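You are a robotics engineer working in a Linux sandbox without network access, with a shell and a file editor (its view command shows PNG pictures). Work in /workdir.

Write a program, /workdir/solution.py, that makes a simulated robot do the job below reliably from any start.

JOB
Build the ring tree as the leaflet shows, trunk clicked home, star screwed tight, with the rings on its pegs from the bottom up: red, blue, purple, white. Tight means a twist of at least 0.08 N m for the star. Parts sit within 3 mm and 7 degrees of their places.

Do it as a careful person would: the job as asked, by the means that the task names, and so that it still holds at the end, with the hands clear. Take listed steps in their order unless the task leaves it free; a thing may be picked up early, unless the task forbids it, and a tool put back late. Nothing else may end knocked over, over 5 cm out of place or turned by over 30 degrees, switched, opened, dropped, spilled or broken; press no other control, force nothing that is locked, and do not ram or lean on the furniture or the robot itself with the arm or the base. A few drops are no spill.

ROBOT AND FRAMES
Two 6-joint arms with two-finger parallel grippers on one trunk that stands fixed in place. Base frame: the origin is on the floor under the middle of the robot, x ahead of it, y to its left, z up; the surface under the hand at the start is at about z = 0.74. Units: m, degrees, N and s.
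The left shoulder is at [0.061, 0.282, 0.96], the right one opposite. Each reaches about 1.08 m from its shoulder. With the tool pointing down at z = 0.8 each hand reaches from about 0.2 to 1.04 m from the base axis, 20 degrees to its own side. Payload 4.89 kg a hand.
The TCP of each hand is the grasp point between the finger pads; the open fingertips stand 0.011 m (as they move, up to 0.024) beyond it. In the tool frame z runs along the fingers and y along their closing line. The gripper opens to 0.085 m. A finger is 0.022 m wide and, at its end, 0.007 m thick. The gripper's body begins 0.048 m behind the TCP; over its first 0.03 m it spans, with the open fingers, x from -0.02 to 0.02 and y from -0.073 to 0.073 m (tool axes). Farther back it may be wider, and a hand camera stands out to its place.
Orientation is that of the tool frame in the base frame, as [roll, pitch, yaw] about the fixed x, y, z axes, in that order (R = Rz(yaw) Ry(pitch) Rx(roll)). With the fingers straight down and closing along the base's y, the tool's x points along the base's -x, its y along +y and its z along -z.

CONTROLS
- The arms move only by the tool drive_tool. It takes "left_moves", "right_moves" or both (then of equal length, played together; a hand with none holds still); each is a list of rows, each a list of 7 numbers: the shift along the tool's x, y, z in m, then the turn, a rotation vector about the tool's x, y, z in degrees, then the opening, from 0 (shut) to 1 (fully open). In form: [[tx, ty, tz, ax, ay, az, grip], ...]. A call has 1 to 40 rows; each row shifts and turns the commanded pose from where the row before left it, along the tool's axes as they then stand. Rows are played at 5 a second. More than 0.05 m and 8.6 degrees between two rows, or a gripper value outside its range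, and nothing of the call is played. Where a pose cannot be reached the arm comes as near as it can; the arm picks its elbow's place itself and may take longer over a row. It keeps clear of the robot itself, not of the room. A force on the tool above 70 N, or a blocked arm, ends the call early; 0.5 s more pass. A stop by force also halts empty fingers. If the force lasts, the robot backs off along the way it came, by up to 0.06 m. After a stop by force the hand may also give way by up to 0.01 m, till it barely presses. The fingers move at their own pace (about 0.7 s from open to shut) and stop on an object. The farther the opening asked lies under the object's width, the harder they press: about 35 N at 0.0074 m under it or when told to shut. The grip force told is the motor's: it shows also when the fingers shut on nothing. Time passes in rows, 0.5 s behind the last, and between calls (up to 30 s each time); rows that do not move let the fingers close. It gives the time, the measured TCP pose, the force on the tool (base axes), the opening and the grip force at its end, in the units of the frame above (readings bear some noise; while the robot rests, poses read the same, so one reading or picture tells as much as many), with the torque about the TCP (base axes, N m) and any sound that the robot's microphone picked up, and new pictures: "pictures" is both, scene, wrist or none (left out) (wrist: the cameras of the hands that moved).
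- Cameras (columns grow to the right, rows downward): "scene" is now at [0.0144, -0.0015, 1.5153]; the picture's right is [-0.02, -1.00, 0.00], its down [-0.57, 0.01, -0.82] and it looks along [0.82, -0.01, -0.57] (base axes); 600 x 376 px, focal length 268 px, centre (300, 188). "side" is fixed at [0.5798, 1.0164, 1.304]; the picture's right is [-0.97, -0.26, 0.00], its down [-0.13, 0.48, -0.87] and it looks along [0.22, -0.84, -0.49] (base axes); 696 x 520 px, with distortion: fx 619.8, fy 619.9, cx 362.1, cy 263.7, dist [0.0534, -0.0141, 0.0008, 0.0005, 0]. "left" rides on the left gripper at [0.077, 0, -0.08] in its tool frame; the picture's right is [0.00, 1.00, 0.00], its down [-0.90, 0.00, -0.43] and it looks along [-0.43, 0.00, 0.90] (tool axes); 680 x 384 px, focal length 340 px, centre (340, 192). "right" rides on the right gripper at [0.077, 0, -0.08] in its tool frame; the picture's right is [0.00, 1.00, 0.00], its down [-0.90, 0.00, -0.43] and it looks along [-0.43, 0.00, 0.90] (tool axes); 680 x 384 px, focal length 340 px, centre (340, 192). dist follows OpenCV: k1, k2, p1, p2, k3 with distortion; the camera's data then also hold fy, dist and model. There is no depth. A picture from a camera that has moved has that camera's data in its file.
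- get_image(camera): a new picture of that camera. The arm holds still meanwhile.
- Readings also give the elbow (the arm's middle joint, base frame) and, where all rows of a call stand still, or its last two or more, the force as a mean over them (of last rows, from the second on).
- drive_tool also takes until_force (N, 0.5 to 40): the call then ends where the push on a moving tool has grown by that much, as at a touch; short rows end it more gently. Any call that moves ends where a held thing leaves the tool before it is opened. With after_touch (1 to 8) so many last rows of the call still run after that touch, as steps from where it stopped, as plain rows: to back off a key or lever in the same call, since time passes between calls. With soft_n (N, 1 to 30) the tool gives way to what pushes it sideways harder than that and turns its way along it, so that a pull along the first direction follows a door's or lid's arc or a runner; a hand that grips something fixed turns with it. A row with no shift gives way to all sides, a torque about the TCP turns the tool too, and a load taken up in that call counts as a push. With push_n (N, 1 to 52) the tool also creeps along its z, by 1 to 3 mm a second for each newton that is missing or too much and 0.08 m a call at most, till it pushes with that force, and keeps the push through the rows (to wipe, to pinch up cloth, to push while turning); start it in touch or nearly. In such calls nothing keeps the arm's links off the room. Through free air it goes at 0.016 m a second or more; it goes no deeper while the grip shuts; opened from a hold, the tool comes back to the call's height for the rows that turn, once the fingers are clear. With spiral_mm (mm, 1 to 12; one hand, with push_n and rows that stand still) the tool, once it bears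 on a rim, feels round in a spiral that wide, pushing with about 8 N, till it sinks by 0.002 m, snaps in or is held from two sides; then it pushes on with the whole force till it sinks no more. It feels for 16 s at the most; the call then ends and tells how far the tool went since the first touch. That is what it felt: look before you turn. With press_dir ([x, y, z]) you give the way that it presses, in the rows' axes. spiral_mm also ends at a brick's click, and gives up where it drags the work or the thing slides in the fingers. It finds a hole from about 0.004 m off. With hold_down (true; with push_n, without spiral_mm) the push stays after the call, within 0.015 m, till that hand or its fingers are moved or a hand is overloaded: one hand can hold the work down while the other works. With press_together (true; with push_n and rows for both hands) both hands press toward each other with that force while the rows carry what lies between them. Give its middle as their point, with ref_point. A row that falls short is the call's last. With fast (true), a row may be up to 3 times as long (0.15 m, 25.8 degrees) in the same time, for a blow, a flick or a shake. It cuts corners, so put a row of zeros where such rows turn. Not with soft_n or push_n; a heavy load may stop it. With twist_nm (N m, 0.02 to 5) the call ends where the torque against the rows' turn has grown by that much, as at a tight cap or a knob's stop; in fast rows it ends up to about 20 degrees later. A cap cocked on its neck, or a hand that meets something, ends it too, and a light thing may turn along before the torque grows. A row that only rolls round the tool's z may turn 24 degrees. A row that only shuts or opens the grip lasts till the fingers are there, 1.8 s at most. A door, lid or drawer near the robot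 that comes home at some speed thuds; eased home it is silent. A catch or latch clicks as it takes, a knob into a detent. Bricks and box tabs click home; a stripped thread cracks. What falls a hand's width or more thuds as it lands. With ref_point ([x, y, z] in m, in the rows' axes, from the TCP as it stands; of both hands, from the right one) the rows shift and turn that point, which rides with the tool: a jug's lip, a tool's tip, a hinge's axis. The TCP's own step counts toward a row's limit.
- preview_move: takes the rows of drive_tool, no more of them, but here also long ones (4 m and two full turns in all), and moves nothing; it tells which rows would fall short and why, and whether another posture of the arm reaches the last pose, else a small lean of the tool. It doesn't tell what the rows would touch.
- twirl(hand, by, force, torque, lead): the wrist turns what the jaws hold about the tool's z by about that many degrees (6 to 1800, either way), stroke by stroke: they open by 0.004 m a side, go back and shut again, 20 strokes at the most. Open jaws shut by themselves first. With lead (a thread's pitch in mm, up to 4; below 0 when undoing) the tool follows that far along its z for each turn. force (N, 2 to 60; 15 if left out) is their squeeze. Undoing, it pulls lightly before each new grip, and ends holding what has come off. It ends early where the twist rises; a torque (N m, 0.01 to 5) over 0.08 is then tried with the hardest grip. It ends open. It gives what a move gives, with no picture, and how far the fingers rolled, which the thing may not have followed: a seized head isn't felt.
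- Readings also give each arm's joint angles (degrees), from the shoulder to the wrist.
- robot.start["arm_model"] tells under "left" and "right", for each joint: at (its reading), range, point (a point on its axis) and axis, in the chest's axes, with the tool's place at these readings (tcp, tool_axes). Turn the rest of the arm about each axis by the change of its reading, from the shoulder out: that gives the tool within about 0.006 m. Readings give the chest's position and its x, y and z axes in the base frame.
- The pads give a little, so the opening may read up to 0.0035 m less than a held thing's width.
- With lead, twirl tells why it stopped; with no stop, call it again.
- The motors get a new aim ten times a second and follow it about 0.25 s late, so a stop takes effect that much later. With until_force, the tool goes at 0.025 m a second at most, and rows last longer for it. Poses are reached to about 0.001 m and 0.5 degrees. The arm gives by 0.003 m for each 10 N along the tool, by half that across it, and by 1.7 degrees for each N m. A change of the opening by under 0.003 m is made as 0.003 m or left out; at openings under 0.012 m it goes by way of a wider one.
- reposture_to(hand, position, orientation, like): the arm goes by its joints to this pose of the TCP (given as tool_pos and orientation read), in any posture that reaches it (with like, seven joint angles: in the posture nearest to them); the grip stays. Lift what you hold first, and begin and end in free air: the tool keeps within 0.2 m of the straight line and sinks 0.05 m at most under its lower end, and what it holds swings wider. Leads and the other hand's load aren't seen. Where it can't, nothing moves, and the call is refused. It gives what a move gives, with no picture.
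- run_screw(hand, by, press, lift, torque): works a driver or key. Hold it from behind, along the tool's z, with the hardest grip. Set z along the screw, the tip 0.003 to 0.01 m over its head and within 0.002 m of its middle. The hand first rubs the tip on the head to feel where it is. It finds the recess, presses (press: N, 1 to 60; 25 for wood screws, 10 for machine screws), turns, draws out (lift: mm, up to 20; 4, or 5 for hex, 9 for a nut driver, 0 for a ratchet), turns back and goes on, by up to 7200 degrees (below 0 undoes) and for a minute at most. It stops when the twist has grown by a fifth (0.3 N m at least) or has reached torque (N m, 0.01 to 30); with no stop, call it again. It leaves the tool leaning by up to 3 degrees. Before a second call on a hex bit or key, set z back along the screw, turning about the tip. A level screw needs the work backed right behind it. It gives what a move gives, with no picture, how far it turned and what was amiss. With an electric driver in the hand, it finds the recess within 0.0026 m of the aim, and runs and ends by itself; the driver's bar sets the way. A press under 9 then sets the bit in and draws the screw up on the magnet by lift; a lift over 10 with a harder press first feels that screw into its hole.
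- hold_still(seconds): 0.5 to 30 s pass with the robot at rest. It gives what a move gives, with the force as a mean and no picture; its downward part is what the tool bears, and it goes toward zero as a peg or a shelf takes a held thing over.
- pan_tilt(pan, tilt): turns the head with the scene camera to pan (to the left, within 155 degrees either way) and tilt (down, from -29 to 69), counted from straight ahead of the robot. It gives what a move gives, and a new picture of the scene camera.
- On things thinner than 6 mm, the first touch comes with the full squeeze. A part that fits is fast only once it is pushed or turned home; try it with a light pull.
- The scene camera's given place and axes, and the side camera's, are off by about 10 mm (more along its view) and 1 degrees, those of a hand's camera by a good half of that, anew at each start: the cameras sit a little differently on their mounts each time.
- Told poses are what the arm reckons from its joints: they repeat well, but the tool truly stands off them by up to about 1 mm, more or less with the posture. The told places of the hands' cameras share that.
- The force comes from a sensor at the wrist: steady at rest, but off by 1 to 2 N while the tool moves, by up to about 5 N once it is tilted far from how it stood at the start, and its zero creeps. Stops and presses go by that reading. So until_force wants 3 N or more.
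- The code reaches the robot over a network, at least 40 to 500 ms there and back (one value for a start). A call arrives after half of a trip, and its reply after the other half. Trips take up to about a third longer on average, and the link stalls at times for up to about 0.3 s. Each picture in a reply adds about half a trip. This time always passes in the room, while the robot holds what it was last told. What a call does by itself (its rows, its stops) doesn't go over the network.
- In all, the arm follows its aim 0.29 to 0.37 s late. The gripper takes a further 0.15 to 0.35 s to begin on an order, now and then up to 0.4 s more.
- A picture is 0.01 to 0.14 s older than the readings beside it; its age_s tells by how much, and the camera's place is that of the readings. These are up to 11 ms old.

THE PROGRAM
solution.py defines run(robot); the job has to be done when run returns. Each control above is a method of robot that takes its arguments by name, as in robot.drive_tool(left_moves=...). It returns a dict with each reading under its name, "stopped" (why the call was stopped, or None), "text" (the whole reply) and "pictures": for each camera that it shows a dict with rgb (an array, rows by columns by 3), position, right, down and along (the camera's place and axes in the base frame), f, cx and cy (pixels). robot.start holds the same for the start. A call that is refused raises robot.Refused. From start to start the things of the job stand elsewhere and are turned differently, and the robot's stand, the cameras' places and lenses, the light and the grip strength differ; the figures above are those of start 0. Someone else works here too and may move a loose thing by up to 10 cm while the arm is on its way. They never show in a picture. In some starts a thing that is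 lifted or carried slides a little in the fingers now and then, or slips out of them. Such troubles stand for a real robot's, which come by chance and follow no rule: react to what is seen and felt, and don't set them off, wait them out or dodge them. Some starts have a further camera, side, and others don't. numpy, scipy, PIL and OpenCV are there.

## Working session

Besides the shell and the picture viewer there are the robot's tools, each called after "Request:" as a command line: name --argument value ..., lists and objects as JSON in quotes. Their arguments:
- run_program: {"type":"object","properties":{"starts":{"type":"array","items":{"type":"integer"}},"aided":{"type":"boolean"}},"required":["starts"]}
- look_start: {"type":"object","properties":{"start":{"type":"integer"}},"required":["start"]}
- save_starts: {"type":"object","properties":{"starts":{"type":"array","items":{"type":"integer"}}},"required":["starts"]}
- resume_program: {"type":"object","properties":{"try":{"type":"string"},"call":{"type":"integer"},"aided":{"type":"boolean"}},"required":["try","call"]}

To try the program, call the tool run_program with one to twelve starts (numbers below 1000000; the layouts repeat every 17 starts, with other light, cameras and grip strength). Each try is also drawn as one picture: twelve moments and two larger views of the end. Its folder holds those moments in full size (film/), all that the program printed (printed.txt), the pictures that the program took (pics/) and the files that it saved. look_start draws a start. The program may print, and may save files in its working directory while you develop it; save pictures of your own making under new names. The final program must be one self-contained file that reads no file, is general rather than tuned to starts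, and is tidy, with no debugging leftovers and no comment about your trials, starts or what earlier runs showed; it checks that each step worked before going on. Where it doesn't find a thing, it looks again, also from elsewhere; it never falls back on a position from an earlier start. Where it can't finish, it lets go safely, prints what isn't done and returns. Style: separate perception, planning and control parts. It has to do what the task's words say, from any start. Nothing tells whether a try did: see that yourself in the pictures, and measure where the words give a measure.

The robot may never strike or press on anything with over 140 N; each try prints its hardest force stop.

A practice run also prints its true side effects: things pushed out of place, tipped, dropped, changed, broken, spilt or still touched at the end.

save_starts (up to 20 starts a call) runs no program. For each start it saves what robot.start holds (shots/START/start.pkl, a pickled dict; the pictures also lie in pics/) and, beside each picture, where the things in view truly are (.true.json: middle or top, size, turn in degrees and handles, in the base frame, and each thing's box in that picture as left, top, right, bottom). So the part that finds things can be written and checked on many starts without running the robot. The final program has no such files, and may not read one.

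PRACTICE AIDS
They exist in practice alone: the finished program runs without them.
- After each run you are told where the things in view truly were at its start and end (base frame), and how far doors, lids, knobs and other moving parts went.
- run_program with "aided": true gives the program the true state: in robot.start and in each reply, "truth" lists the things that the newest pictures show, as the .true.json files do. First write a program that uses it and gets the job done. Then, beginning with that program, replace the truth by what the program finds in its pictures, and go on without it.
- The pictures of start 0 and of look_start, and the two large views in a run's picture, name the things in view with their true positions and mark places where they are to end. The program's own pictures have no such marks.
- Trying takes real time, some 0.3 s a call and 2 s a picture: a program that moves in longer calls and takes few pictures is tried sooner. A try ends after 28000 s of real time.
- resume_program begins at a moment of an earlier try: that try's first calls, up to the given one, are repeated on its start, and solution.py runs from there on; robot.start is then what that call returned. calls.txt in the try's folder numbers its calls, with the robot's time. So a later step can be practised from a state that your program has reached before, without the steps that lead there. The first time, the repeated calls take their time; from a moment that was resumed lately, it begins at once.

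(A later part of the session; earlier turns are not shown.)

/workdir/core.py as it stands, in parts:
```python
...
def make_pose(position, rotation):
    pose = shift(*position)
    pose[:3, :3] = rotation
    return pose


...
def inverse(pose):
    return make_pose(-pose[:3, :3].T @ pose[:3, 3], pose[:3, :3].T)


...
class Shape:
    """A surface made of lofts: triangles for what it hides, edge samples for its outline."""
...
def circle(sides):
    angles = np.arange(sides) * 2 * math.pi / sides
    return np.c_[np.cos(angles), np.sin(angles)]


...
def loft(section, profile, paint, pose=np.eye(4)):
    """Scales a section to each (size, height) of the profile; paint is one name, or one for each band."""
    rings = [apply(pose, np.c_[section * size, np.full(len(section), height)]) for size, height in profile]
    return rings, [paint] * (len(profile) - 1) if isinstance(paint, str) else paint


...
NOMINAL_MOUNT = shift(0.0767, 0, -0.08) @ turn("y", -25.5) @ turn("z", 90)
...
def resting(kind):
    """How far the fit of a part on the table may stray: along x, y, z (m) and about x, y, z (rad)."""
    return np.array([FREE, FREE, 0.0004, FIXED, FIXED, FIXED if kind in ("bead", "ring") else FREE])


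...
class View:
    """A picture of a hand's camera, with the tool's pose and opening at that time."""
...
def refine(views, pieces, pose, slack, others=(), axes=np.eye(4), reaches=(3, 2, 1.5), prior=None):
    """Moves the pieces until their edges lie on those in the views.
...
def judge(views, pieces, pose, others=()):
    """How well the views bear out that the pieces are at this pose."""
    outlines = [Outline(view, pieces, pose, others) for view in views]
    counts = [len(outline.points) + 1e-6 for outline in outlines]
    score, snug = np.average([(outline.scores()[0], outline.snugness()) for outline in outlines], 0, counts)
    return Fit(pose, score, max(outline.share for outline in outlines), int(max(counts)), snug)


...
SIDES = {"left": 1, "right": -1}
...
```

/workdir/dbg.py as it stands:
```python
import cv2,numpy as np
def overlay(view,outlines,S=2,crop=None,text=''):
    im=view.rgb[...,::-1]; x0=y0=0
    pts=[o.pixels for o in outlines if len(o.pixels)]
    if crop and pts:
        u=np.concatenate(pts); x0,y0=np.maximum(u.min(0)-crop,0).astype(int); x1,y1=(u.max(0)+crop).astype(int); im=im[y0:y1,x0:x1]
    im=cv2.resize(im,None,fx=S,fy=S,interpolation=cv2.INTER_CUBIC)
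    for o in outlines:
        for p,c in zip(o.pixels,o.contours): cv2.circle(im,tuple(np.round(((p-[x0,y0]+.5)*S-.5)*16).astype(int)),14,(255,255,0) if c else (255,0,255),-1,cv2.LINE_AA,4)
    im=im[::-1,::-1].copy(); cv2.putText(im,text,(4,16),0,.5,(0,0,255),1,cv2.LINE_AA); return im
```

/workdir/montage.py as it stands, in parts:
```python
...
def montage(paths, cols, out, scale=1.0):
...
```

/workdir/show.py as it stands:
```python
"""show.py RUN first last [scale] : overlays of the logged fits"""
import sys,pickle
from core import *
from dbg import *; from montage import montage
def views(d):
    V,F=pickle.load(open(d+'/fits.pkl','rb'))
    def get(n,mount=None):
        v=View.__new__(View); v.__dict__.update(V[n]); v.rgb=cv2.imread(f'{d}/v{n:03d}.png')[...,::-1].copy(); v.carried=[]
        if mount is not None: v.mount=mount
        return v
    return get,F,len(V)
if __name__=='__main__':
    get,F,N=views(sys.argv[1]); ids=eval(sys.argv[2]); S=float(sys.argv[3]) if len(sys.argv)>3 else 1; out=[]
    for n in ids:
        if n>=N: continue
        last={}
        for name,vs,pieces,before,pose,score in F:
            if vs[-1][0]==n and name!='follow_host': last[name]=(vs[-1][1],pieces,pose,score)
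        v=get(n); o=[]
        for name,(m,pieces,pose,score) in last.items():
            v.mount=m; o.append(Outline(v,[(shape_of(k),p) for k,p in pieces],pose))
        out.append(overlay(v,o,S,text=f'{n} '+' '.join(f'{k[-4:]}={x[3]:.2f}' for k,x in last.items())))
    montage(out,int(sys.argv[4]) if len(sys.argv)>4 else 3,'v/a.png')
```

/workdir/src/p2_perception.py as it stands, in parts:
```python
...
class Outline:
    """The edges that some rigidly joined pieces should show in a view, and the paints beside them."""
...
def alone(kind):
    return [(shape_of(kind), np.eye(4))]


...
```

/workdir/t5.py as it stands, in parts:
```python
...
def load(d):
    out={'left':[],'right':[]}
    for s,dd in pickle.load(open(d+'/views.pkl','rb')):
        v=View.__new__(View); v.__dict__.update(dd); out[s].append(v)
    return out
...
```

```bash
cd /workdir; cut -c1-220 runs/012_start1/log.txt | grep -v "^left_\|^right_\|^chest\|^head"; python3 show.py runs/012_start1 "range(6,36)" 0.4 5
```

```text
   0.0 PICK trunk [ 0.575 -0.071] left tilt 45 cam low at [-0.02 -0.    0.1 ] cost 0.4 to base
  74.6    locate trunk v [0] sc 0.73 sn 0.84 n 94 d(mm)=[ 0.8 -0.2  0.1] r=[-0.   0.   0.1]
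  78.7    play l 7 {'until_force': 6} stop: None off [-0.9  0.7 -0.5] F [-1.   2.5  2.7] w 0.032 
  80.3    play l 2 {} stop: None off [-0.8  0.7 -0.8] F [-0.7  2.7  2.6] w 0.014 
  88.5    follow_load trunk v [2] sc 0.50 sn 0.55 n 59 d(mm)=[0. 0. 0.] r=[0. 0. 0.]
  88.5    follow_tree base v [2] sc 0.86 sn 0.86 n 204 d(mm)=[ 0.5 -0.1 -0.2] r=[-0.   0.   0.1]
  92.2    follow_load trunk v [3] sc 0.86 sn 0.95 n 61 d(mm)=[ 0.8  0.3 -2.7] r=[-0.3  0.5  0. ]
  92.2    follow_tree base v [3] sc 0.87 sn 0.99 n 83 d(mm)=[-0.1  0.2  0. ] r=[-0.  0.  0.]
  94.8    follow_load trunk v [4] sc 0.79 sn 0.82 n 61 d(mm)=[0. 0. 0.] r=[0. 0. 0.]
  94.8    follow_tree base v [3, 4] sc 0.75 sn 0.85 n 135 d(mm)=[-0.1 -0.   0.1] r=[-0.  0.  0.]
  99.0    play l 9 {'until_force': 8} stop: None off [-0.2  0.1 -0.3] F [-2.7  0.9  1. ] w 0.014 
  99.0 short -0.001
 100.6    play l 2 {} stop: None off [-0.2  0.1 -0.2] F [-3.   1.1  1.4] w 0.032 
 102.8 STATE s1
 109.2    play l 2 {} stop: None off [-0.5 -0.5 -0.7] F [ 0.1 -0.5 -0.2] w 0.0 
 109.2    follow_tree base v [6] sc 0.78 sn 0.77 n 283 d(mm)=[-0.1  0.  -0.1] r=[-0.  0.  0.]
 109.2 trunk 0.6057050028645184 d(mm)=[-0.3  0.1  0.7] r=[0.  0.  0.1]
 113.3    play l 27 {'until_force': 4} stop: row 11 (left hand): TOUCH off [-0.1 -0.5 22.1] F [-0.1 -0.2  1.9] w 0.0 
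 113.3 tip z 0.25340000000000007
 116.1    play l 10 {'push_n': 10} stop: None off [ 0.3 -0.1 -0.2] F [ 0.1 -0.4  9.6] w 0.0 
 116.1 press 10 -0.0002 tip z 0.2532000000000001
 119.0    play l 10 {'push_n': 20} stop: None off [0.3 0.1 0. ] F [ 0.1 -0.2 20.4] w 0.0 
 119.0 press 20 0.0 tip z 0.2532000000000001
 121.8    play l 10 {'push_n': 30} stop: None off [ 0.1 -0.2 -0.8] F [-3.7  0.4 30.1] w 0.0 {'heard': 'snap'}
 121.8 press 30 -0.0008 tip z 0.25239999999999996
 124.6    play l 10 {'push_n': 40} stop: None off [-0.2 -0.1 -0.1] F [-2.2  0.8 39.6] w 0.0 
 124.6 press 40 -0.0001 tip z 0.25229999999999997
 127.4    play l 10 {'push_n': 50} stop: None off [-0.1  0.   0. ] F [-2.7  1.  49. ] w 0.0 
 127.4 press 50 0.0 tip z 0.25229999999999997
 130.8    play l 18 {'until_force': 3} stop: row 5 (left hand): TOUCH off [ 1.6  0.3 10.3] F [-0.1 -0.3  4.1] w 0.0 
 130.8 tip z 0.25259999999999994
 132.4    follow_tree base v [7] sc 0.78 sn 0.77 n 282 d(mm)=[ 0.2 -0.1 -0.1] r=[ 0. -0.  0.]
 132.4    follow_host trunk v [7] sc 0.57 sn 0.63 n 229 d(mm)=[-0.1  0.1 -0. ] r=[ 0. -0.  0.]
 132.4 STATE s2
 132.4 PICK bead [0.632 0.106] left tilt 40 cam low at [-0.008  0.     0.031] cost 0.7 to trunk
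 138.8    locate bead v [8] sc 0.85 sn 0.61 n 95 d(mm)=[ 0.5 -0.5  0.1] r=[-0. -0. -0.]
 143.0    play l 8 {'until_force': 6} stop: None off [-4.1 -1.1  0.7] F [-2.4 -0.9 -0.1] w 0.0496 
 144.6    play l 2 {} stop: None off [-4.2 -1.1  0.8] F [-2.6 -1.   0. ] w 0.032 
 151.3    follow_load bead v [10] sc 0.68 sn 0.58 n 81 d(mm)=[ 1.7 -0.  -0.5] r=[-0.  -0.3  0. ]
 151.3    follow_tree base v [10] sc 0.81 sn 0.82 n 85 d(mm)=[-0.2 -0.  -0.2] r=[-0. -0. -0.]
 151.3    follow_host trunk v [10] sc 0.82 sn 0.82 n 85 d(mm)=[-0.  -0.1 -0.1] r=[-0.  0. -0.]
 154.1    follow_load bead v [11] sc 0.76 sn 0.48 n 81 d(mm)=[0. 0. 0.] r=[0. 0. 0.]
 154.1    follow_tree base v [10, 11] sc 0.78 sn 0.80 n 120 d(mm)=[ 0.1 -0.1 -0.1] r=[-0.  0. -0.]
 154.1    follow_host trunk v [10, 11] sc 0.78 sn 0.80 n 120 d(mm)=[ 0.  -0.1 -0.1] r=[-0.  0. -0.]
 157.2    play l 27 {'until_force': 8} stop: row 5 (left hand): TOUCH off [ -1.7  -0.8 187.2] F [-4.  -0.5  0.2] w 0.0316 
 157.2 short 0.1862
 159.1    play l 2 {} stop: None off [-0.1 -0.1  0.2] F [-3.3 -0.4 -0.2] w 0.05 
 161.3    follow_tree base v [12] sc 0.78 sn 0.77 n 79 d(mm)=[0.1 0.  0. ] r=[-0.  0. -0.]
 161.3    follow_host bead v [12] sc 0.00 sn 0.00 n 0 d(mm)=[0. 0. 0.] r=[0. 0. 0.]
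 161.3 PICK longest bough [0.92  0.394] left tilt 15 cam low at [-0.059  0.     0.028] cost 1.6 to trunk
 168.6    locate longest bough v [13] sc 0.76 sn 0.66 n 282 d(mm)=[-0.5 -0.3 -0.3] r=[ 0. -0.  0.]
 172.8    play l 7 {'until_force': 6} stop: None off [-1.6  0.5 -0.6] F [-0.6 -0.6 -0.7] w 0.0468 
 174.6    play l 2 {} stop: None off [-1.6  0.6 -0.4] F [-0.9 -1.4  0.5] w 0.03 
 184.1    follow_load longest bough v [15] sc 0.59 sn 0.53 n 175 d(mm)=[0. 0. 0.] r=[0. 0. 0.]
 184.1    follow_tree base v [15] sc 0.82 sn 0.78 n 98 d(mm)=[ 0.3  0.4 -0. ] r=[-0. -0.  0.]
 184.1    follow_host trunk v [15] sc 0.00 sn 0.00 n 0 d(mm)=[0. 0. 0.] r=[0. 0. 0.]
 187.0    follow_load longest bough v [16] sc 0.62 sn 0.55 n 175 d(mm)=[0. 0. 0.] r=[0. 0. 0.]
 187.0    follow_tree base v [15, 16] sc 0.79 sn 0.76 n 98 d(mm)=[ 0.1  0.1 -0.1] r=[-0. -0.  0.]
 187.0    follow_host trunk v [15, 16] sc 0.00 sn 0.00 n 0 d(mm)=[0. 0. 0.] r=[0. 0. 0.]
 197.4    play l 24 {'until_force': 8} stop: None off [-1.2 -0.3  2.6] F [-2.1 -0.2  6.1] w 0.03 
 197.4 short -0.001
 199.5    play l 2 {} stop: None off [-1.4 -0.3  2.3] F [-1.4 -0.1  0.7] w 0.0484 
 201.7    follow_tree base v [17] sc 0.70 sn 0.68 n 193 d(mm)=[-0.  -0.3 -0.2] r=[ 0.   0.  -0.5]
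 201.7    follow_host longest bough v [17] sc 0.72 sn 0.66 n 214 d(mm)=[ 0.2 -0.1 -0.1] r=[-0.   0.  -0.1]
 201.7 PICK red ring [ 0.737 -0.129] left tilt 0 cam low at [-0.     0.     0.026] cost 0.0 to longest bough
 207.2    locate ring v [18] sc 0.83 sn 0.44 n 128 d(mm)=[0.8 0.4 0.2] r=[-0. -0.  0.]
 211.3    play l 7 {'until_force': 6} stop: None off [-1.6 -0.1 -1.9] F [-0.8 -0.5  1. ] w 0.0412 
 213.2    play l 2 {} stop: None off [-1.7 -0.2 -1.6] F [-0.9 -0.3  0.8] w 0.0228 
 221.8    follow_load ring v [20] sc 0.80 sn 0.68 n 106 d(mm)=[0. 0. 0.] r=[0. 0. 0.]
 221.8    follow_tree base v [20] sc 0.61 sn 0.66 n 191 d(mm)=[-0.7  0.1 -0.1] r=[-0. -0.  0.]
 221.8    follow_host longest bough v [20] sc 0.70 sn 0.63 n 159 d(mm)=[ 0.1  0.1 -0.1] r=[-0.   0.  -0.1]
 224.7    follow_load ring v [21] sc 0.77 sn 0.62 n 106 d(mm)=[0. 0. 0.] r=[0. 0. 0.]
 224.7    follow_tree base v [20, 21] sc 0.63 sn 0.66 n 194 d(mm)=[-0.  -0.1 -0. ] r=[-0.  0.  0.]
 224.7    follow_host longest bough v [20, 21] sc 0.70 sn 0.61 n 159 d(mm)=[ 0.1  0.1 -0.1] r=[-0.  0. -0.]
 228.5    play l 9 {'until_force': 8} stop: None off [-1.2  0.2 -0.9] F [-0.6 -0.3  0.5] w 0.0228 
 228.5 short -0.001
 230.2    play l 2 {} stop: None off [-1.3  0.2 -0.8] F [-0.5 -0.3  0.7] w 0.0412 
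 232.4    follow_tree base v [22] sc 0.51 sn 0.52 n 215 d(mm)=[ 0.1  0.2 -0. ] r=[-0.  -0.   0.1]
 232.4    follow_host ring v [22] sc 0.36 sn 0.27 n 112 d(mm)=[0.1 0.2 0. ] r=[0. 0. 0.]
 232.4 PICK red ring [0.882 0.032] right tilt 15 cam low at [-0.004  0.     0.028] cost 0.3 to longest bough
 245.1    locate ring v [23] sc 0.76 sn 0.58 n 124 d(mm)=[-1.1  0.3  0.2] r=[ 0. -0.  0.]
 249.2    play r 8 {'until_force': 6} stop: None off [ 0.1 -0.1  0.2] F [ 0.4  0.1 -0.6] w 0.0416 
 251.0    play r 2 {} stop: None off [ 0.1 -0.1 -0. ] F [ 0.3  0.4 -0.8] w 0.0244 
 257.3    follow_load ring v [25] sc 0.77 sn 0.71 n 110 d(mm)=[-1.4 -1.4  1.4] r=[ 0.8 -0.9 -0. ]
 257.3    follow_tree base v [25] sc 0.67 sn 0.55 n 114 d(mm)=[-0.4 -0.1  0.1] r=[ 0. -0.  0.]
 257.3    follow_host longest bough v [25] sc 0.84 sn 0.65 n 152 d(mm)=[-0.6 -0.2  0. ] r=[-0.   0.   0.2]
 260.2    follow_load ring v [26] sc 0.70 sn 0.69 n 110 d(mm)=[0. 0. 0.] r=[0. 0. 0.]
 260.2    follow_tree base v [25, 26] sc 0.72 sn 0.62 n 110 d(mm)=[-0.2 -0.3  0.6] r=[-0. -0.  0.]
 260.2    follow_host longest bough v [25, 26] sc 0.82 sn 0.69 n 153 d(mm)=[-0.2 -0.1  0.3] r=[-0.   0.   0.1]
 262.9    follow_load ring v [27] sc 0.70 sn 0.69 n 110 d(mm)=[0. 0. 0.] r=[0. 0. 0.]
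 262.9    follow_tree base v [25, 27] sc 0.72 sn 0.67 n 110 d(mm)=[-0.1 -0.1  0.4] r=[-0. -0.  0.]
 262.9    follow_host longest bough v [25, 27] sc 0.81 sn 0.70 n 152 d(mm)=[-0.  -0.1  0.1] r=[-0.  0. -0.]
 267.0    play r 8 {'until_force': 8} stop: None off [ 0.4 -0.2  0.8] F [-3.  -1.9  0.5] w 0.0244 
 267.0 short -0.001
 268.7    play r 2 {} stop: None off [ 0.9  0.8 -0.1] F [-0.1  0.  -0.4] w 0.0416 
 270.9    follow_tree base v [28] sc 0.66 sn 0.60 n 139 d(mm)=[0.  0.3 0.1] r=[-0.  0. -0.]
 270.9    follow_host ring v [28] sc 0.41 sn 0.40 n 103 d(mm)=[ 0.4 -0.5  0.1] r=[0. 0. 0.]
 270.9 STATE s3
```

View /workdir/v/a.png

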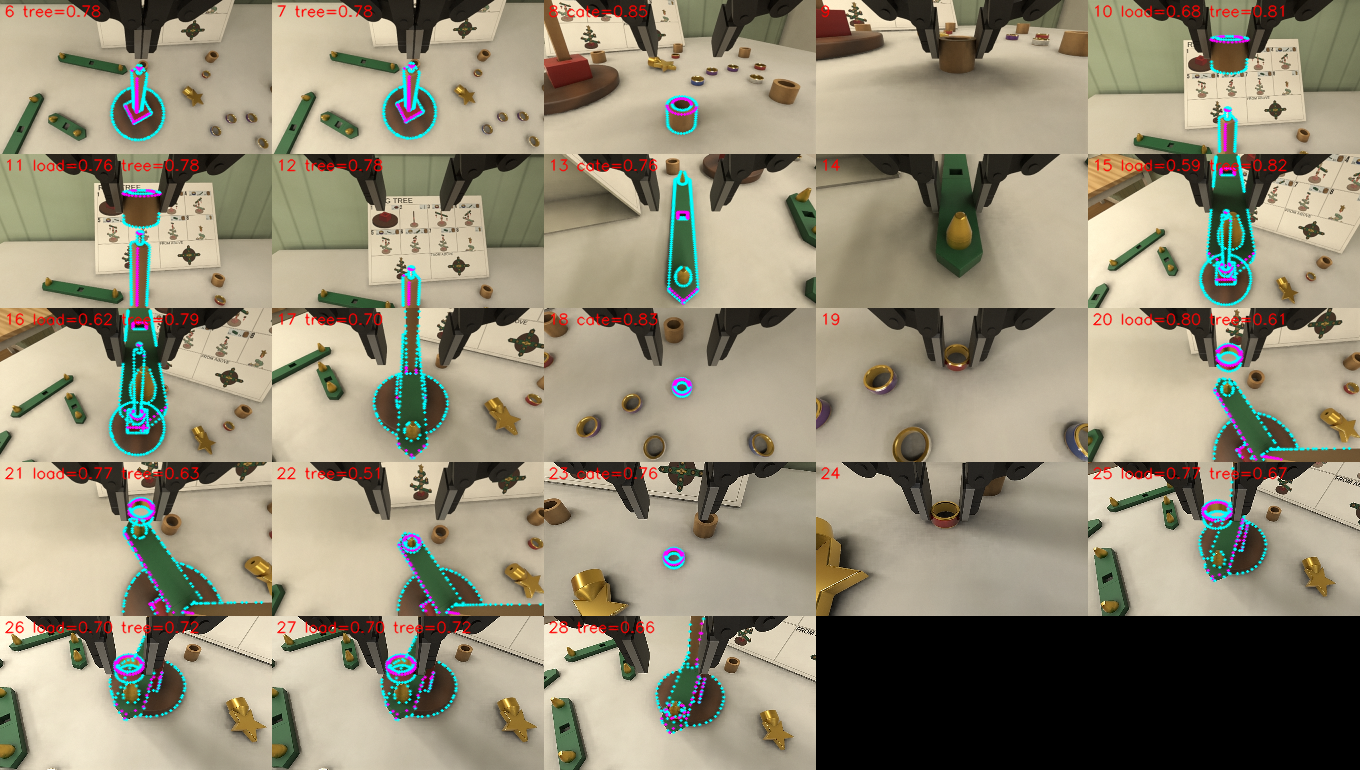

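```bash
cd /workdir
python3 - <<'E'
import pickle
from core import *
np.set_printoptions(precision=4, suppress=True, linewidth=200)
for k in (0,1,2,5,9,13):
    s=pickle.load(open(f'shots/{k}/start.pkl','rb'))
    for side in SIDES:
        v=View(s['pictures'][side],0.085,NOMINAL_MOUNT)
        T=make_pose(s[side+'_tool_pos'],Rotation.from_euler('xyz',s[side+'_orientation'],degrees=True).as_matrix())
        d=inverse(T)@v.tool; print(k,side,(d[:3,3]*1000).round(1),Rotation.from_matrix(d[:3,:3]).as_rotvec(degrees=True).round(2),v.focal)
E
cat > t10.py <<'E'
from show import *
import core
np.set_printoptions(precision=4, suppress=True, linewidth=200)
def D(a,b): return "d=%s r=%s" % (((b[:3, 3] - a[:3, 3]) * 1000).round(1), Rotation.from_matrix(b[:3, :3] @ a[:3, :3].T).as_rotvec(degrees=True).round(1))
get,F,N=views('runs/012_start1')
f={(x[0],x[1][-1][0]):x for x in F}
_,vs,pieces,before,p8,_=f['locate',8]; m=vs[0][1]
V={n:get(n,m) for n in (8,9,10,11)}
for r,lo,hi,li,hi2 in ((.016,0,.0252,0,.026),(.016,.0008,.0252,0,.026),(.016,0,.026,0,.026),(.016,.0005,.0255,0.0005,.0255),(.0158,.0005,.0255,0.0005,.0255),(.016,.0008,.0252,0.0008,.0252)):
    S=[(Shape(loft(circle(32),[(0.0104, li), (r, lo), (r, hi), (0.0104, hi2), (0.0104, li)],'wood')),np.eye(4))]
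    a=refine([V[8]],S,p8,resting('bead')); b=refine([V[9]],S,a.pose,np.minimum(resting('bead'),.01)); print(r,lo,hi,'8: %.2f'%a.snug,D(p8,a.pose),'9: %.2f'%b.snug,D(p8,b.pose))
    inh=inverse(V[9].tool)@b.pose
    for n in (10,11):
        p=V[n].tool@inh; c=refine([V[n]],S,p,np.array([0.004, 0.0003, 0.004, 0.003, 0.03, 0.003]),(),V[n].tool,(6,4,3,2,1.5)); print('     ',n,'%.2f %.2f'%(judge([V[n]],S,p).snug,c.snug),D(p,c.pose))
E
python3 t10.py
```

```text
0 left [0.3 0.6 0.4] [ 0.06 -0.02 -0.04] 339.6
0 right [-0.9 -0.1 -0.2] [ 0.05 -0.01 -0.05] 339.6
1 left [-0.3 -0.3  0.3] [-0.04  0.01  0.05] 339.6
1 right [ 1.1 -0.5 -0.3] [-0.1   0.04  0.04] 339.6
2 left [-0.1 -0.9  0.5] [-0.04 -0.1   0.05] 339.6
2 right [ 1.5  0.2 -0.7] [-0.02 -0.14  0.04] 339.6
5 left [1.1 0.6 0.3] [ 0.01 -0.04  0.02] 339.6
5 right [-1.   1.  -0.6] [-0.02  0.   -0.02] 339.6
9 left [-0.4 -0.7  0.6] [ 0.13 -0.05 -0.02] 339.6
9 right [ 1.5 -0.3 -0.4] [ 0.09 -0.   -0.03] 339.6
13 left [-0.3  1.   0.4] [-0.07 -0.13 -0.01] 339.6
13 right [-0.7 -0.5 -0.8] [-0.08 -0.17  0.05] 339.6
0.016 0 0.0252 8: 0.61 d=[-0.  0.  0.] r=[-0. -0. -0.] 9: 0.49 d=[-0.6 -0.7  0.1] r=[-0. -0. -0.]
      10 0.46 0.60 d=[ 1.7 -0.  -0.5] r=[-0.  -0.3 -0. ]
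      11 0.46 0.52 d=[-0.4  0.2  0.4] r=[0.  0.2 0. ]
0.016 0.0008 0.0252 8: 0.56 d=[-0.8  0.3  0.3] r=[-0. -0. -0.] 9: 0.44 d=[-3.   0.9  0.5] r=[-0. -0. -0.]
      10 0.47 0.54 d=[ 1.2 -0.2 -0.3] r=[-0. -0. -0.]
      11 0.40 0.53 d=[ 2.  -0.4 -0.2] r=[-0.1 -1.7  0. ]
0.016 0 0.026 8: 0.62 d=[ 0.4 -0.1 -0.8] r=[-0. -0. -0.] 9: 0.49 d=[ 0.9 -1.2 -0.5] r=[ 0.  0. -0.]
      10 0.43 0.54 d=[ 0.4 -0.  -0.3] r=[ 0.   1.4 -0. ]
      11 0.51 0.57 d=[0.1 0.1 0.1] r=[0.  0.2 0. ]
0.016 0.0005 0.0255 8: 0.68 d=[-0.4  0.1 -0.1] r=[-0. -0. -0.] 9: 0.37 d=[-1.9  0.3  0.3] r=[ 0.  0. -0.]
      10 0.40 0.53 d=[ 2.7 -0.4 -0.9] r=[-0.  -0.2 -0. ]
      11 0.43 0.52 d=[ 2.3 -0.4 -0.5] r=[-0.  -1.5  0. ]
0.0158 0.0005 0.0255 8: 0.69 d=[-0.9  0.4  0.3] r=[-0. -0. -0.] 9: 0.40 d=[-2.3  0.2  0.4] r=[0. 0. 0.]
      10 0.40 0.53 d=[ 2.5 -0.2 -0.9] r=[-0.  -0.2 -0. ]
      11 0.47 0.53 d=[-0.   0.1  0.1] r=[0.  0.4 0. ]
0.016 0.0008 0.0252 8: 0.63 d=[-0.7  0.3  0.3] r=[-0.  0. -0.] 9: 0.33 d=[-3.7  1.4  0.9] r=[ 0.  0. -0.]
      10 0.37 0.51 d=[ 2.7 -0.5 -0.9] r=[ 0.  -0.2 -0. ]
      11 0.36 0.50 d=[ 2.8 -0.6 -0.6] r=[-0.1 -1.7  0. ]
```

```bash
cd /workdir; head -3 runs/012_start1/calls.txt; tail -2 runs/012_start1/calls.txt; ls -l --time-style=full-iso runs/012_start1/{v000.png,fits.pkl} | cut -c30-; cat t9.py; python3 - <<'E'
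from show import *
get,F,N=views('runs/012_start1'); out=[]
for n,kind in ((22,'ring'),(28,'ring'),(20,'ring'),(25,'ring')):
    for name,vs,pieces,before,pose,score in F:
        if vs[-1][0]==n and pieces[0][0]=='ring':
            v=get(n,vs[-1][1]); o=Outline(v,alone('ring'),pose); out.append(overlay(v,[o],4,crop=16))
v=get(24); out.append(cv2.resize(v.rgb[200:300,280:400,::-1][::-1,::-1],None,fx=4,fy=4,interpolation=cv2.INTER_CUBIC))
v=get(14); out.append(cv2.resize(v.rgb[60:220,260:420,::-1][::-1,::-1],None,fx=3,fy=3,interpolation=cv2.INTER_CUBIC))
montage(out,3,'v/a.png')
E
```

```text
1 3.0 s drive_tool
2 5.5 s drive_tool
3 5.7 s get_image
114 270.9 s drive_tool
115 271.1 s get_image
39 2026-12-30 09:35:10.638486640 +0000 runs/012_start1/fits.pkl
33 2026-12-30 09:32:28.125481925 +0000 runs/012_start1/v000.png
from t5 import *
for k in WANT: print(k,len(grasps_of(k)),[(round(180-lean(g.pose)),round(g.pose[0,3],3).item()) for g in grasps_of(k)][:26] if k in('longest bough','short bough','top bough','star') else '')
def scene(k):
    parts=[Part(a,b,colour=c) for a,b,c in pickle.load(open(f'v/layout{k}.pkl','rb'))]
    for p in parts: p.pose[2,3]=(on_table(0,0)@lying(p.kind))[2,3]
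    return Planner(parts,pickle.load(open(f'v/leaflet{k}.pkl','rb')),ConvexHull(np.concatenate([p.skin[:,:2] for p in parts])))
def steps():
    yield 'trunk','',0
    for level,b in enumerate(BOUGH_LENGTHS):
        yield 'bead','',level
        yield b,'',level
        if level<4:
            yield 'ring',RING_COLOURS[level],0
            yield 'ring',RING_COLOURS[level],1
if __name__=='__main__':
  for k in map(int,sys.argv[1:]):
    P=scene(k); t=time.time(); done=[p for p in P.parts if p.kind=='base']; host={'trunk':done[0]}; line=[]
    for kind,col,level in steps():
        seat=seat_for(kind,host.get(kind,host.get('bead')),level); best=None
        cands=[p for p in P.parts if p.kind==kind and p.colour==col and p not in done]
        for p in cands:
            pk=list(P.picks(p)); pl=P.direct(p,seat,pk)
            if pl and (best is None or pl.cost<best.cost): best=pl
        p=best.part if best else cands[0]
        canplace=''.join(s[0] for s in SIDES if any(plan_place(P.space(s,p,seat),seat,g) for g in grasps_of(kind))) if not best else ''
        line.append(f"{kind[:5]}:"+(f"{best.side[0]}{round(180-lean(best.grasp.pose))}/{best.cost:.1f}" if best else f"NONE(pick {''.join({x[1][0][0] for x in P.picks(p)})} place {canplace})"))
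        p.pose=seat.pose.copy(); done.append(p)
        if kind=='trunk': host['bead']=p
        if kind in BOUGH_LENGTHS: host['ring']=p
    print(k,round(time.time()-t),' '.join(line))
```

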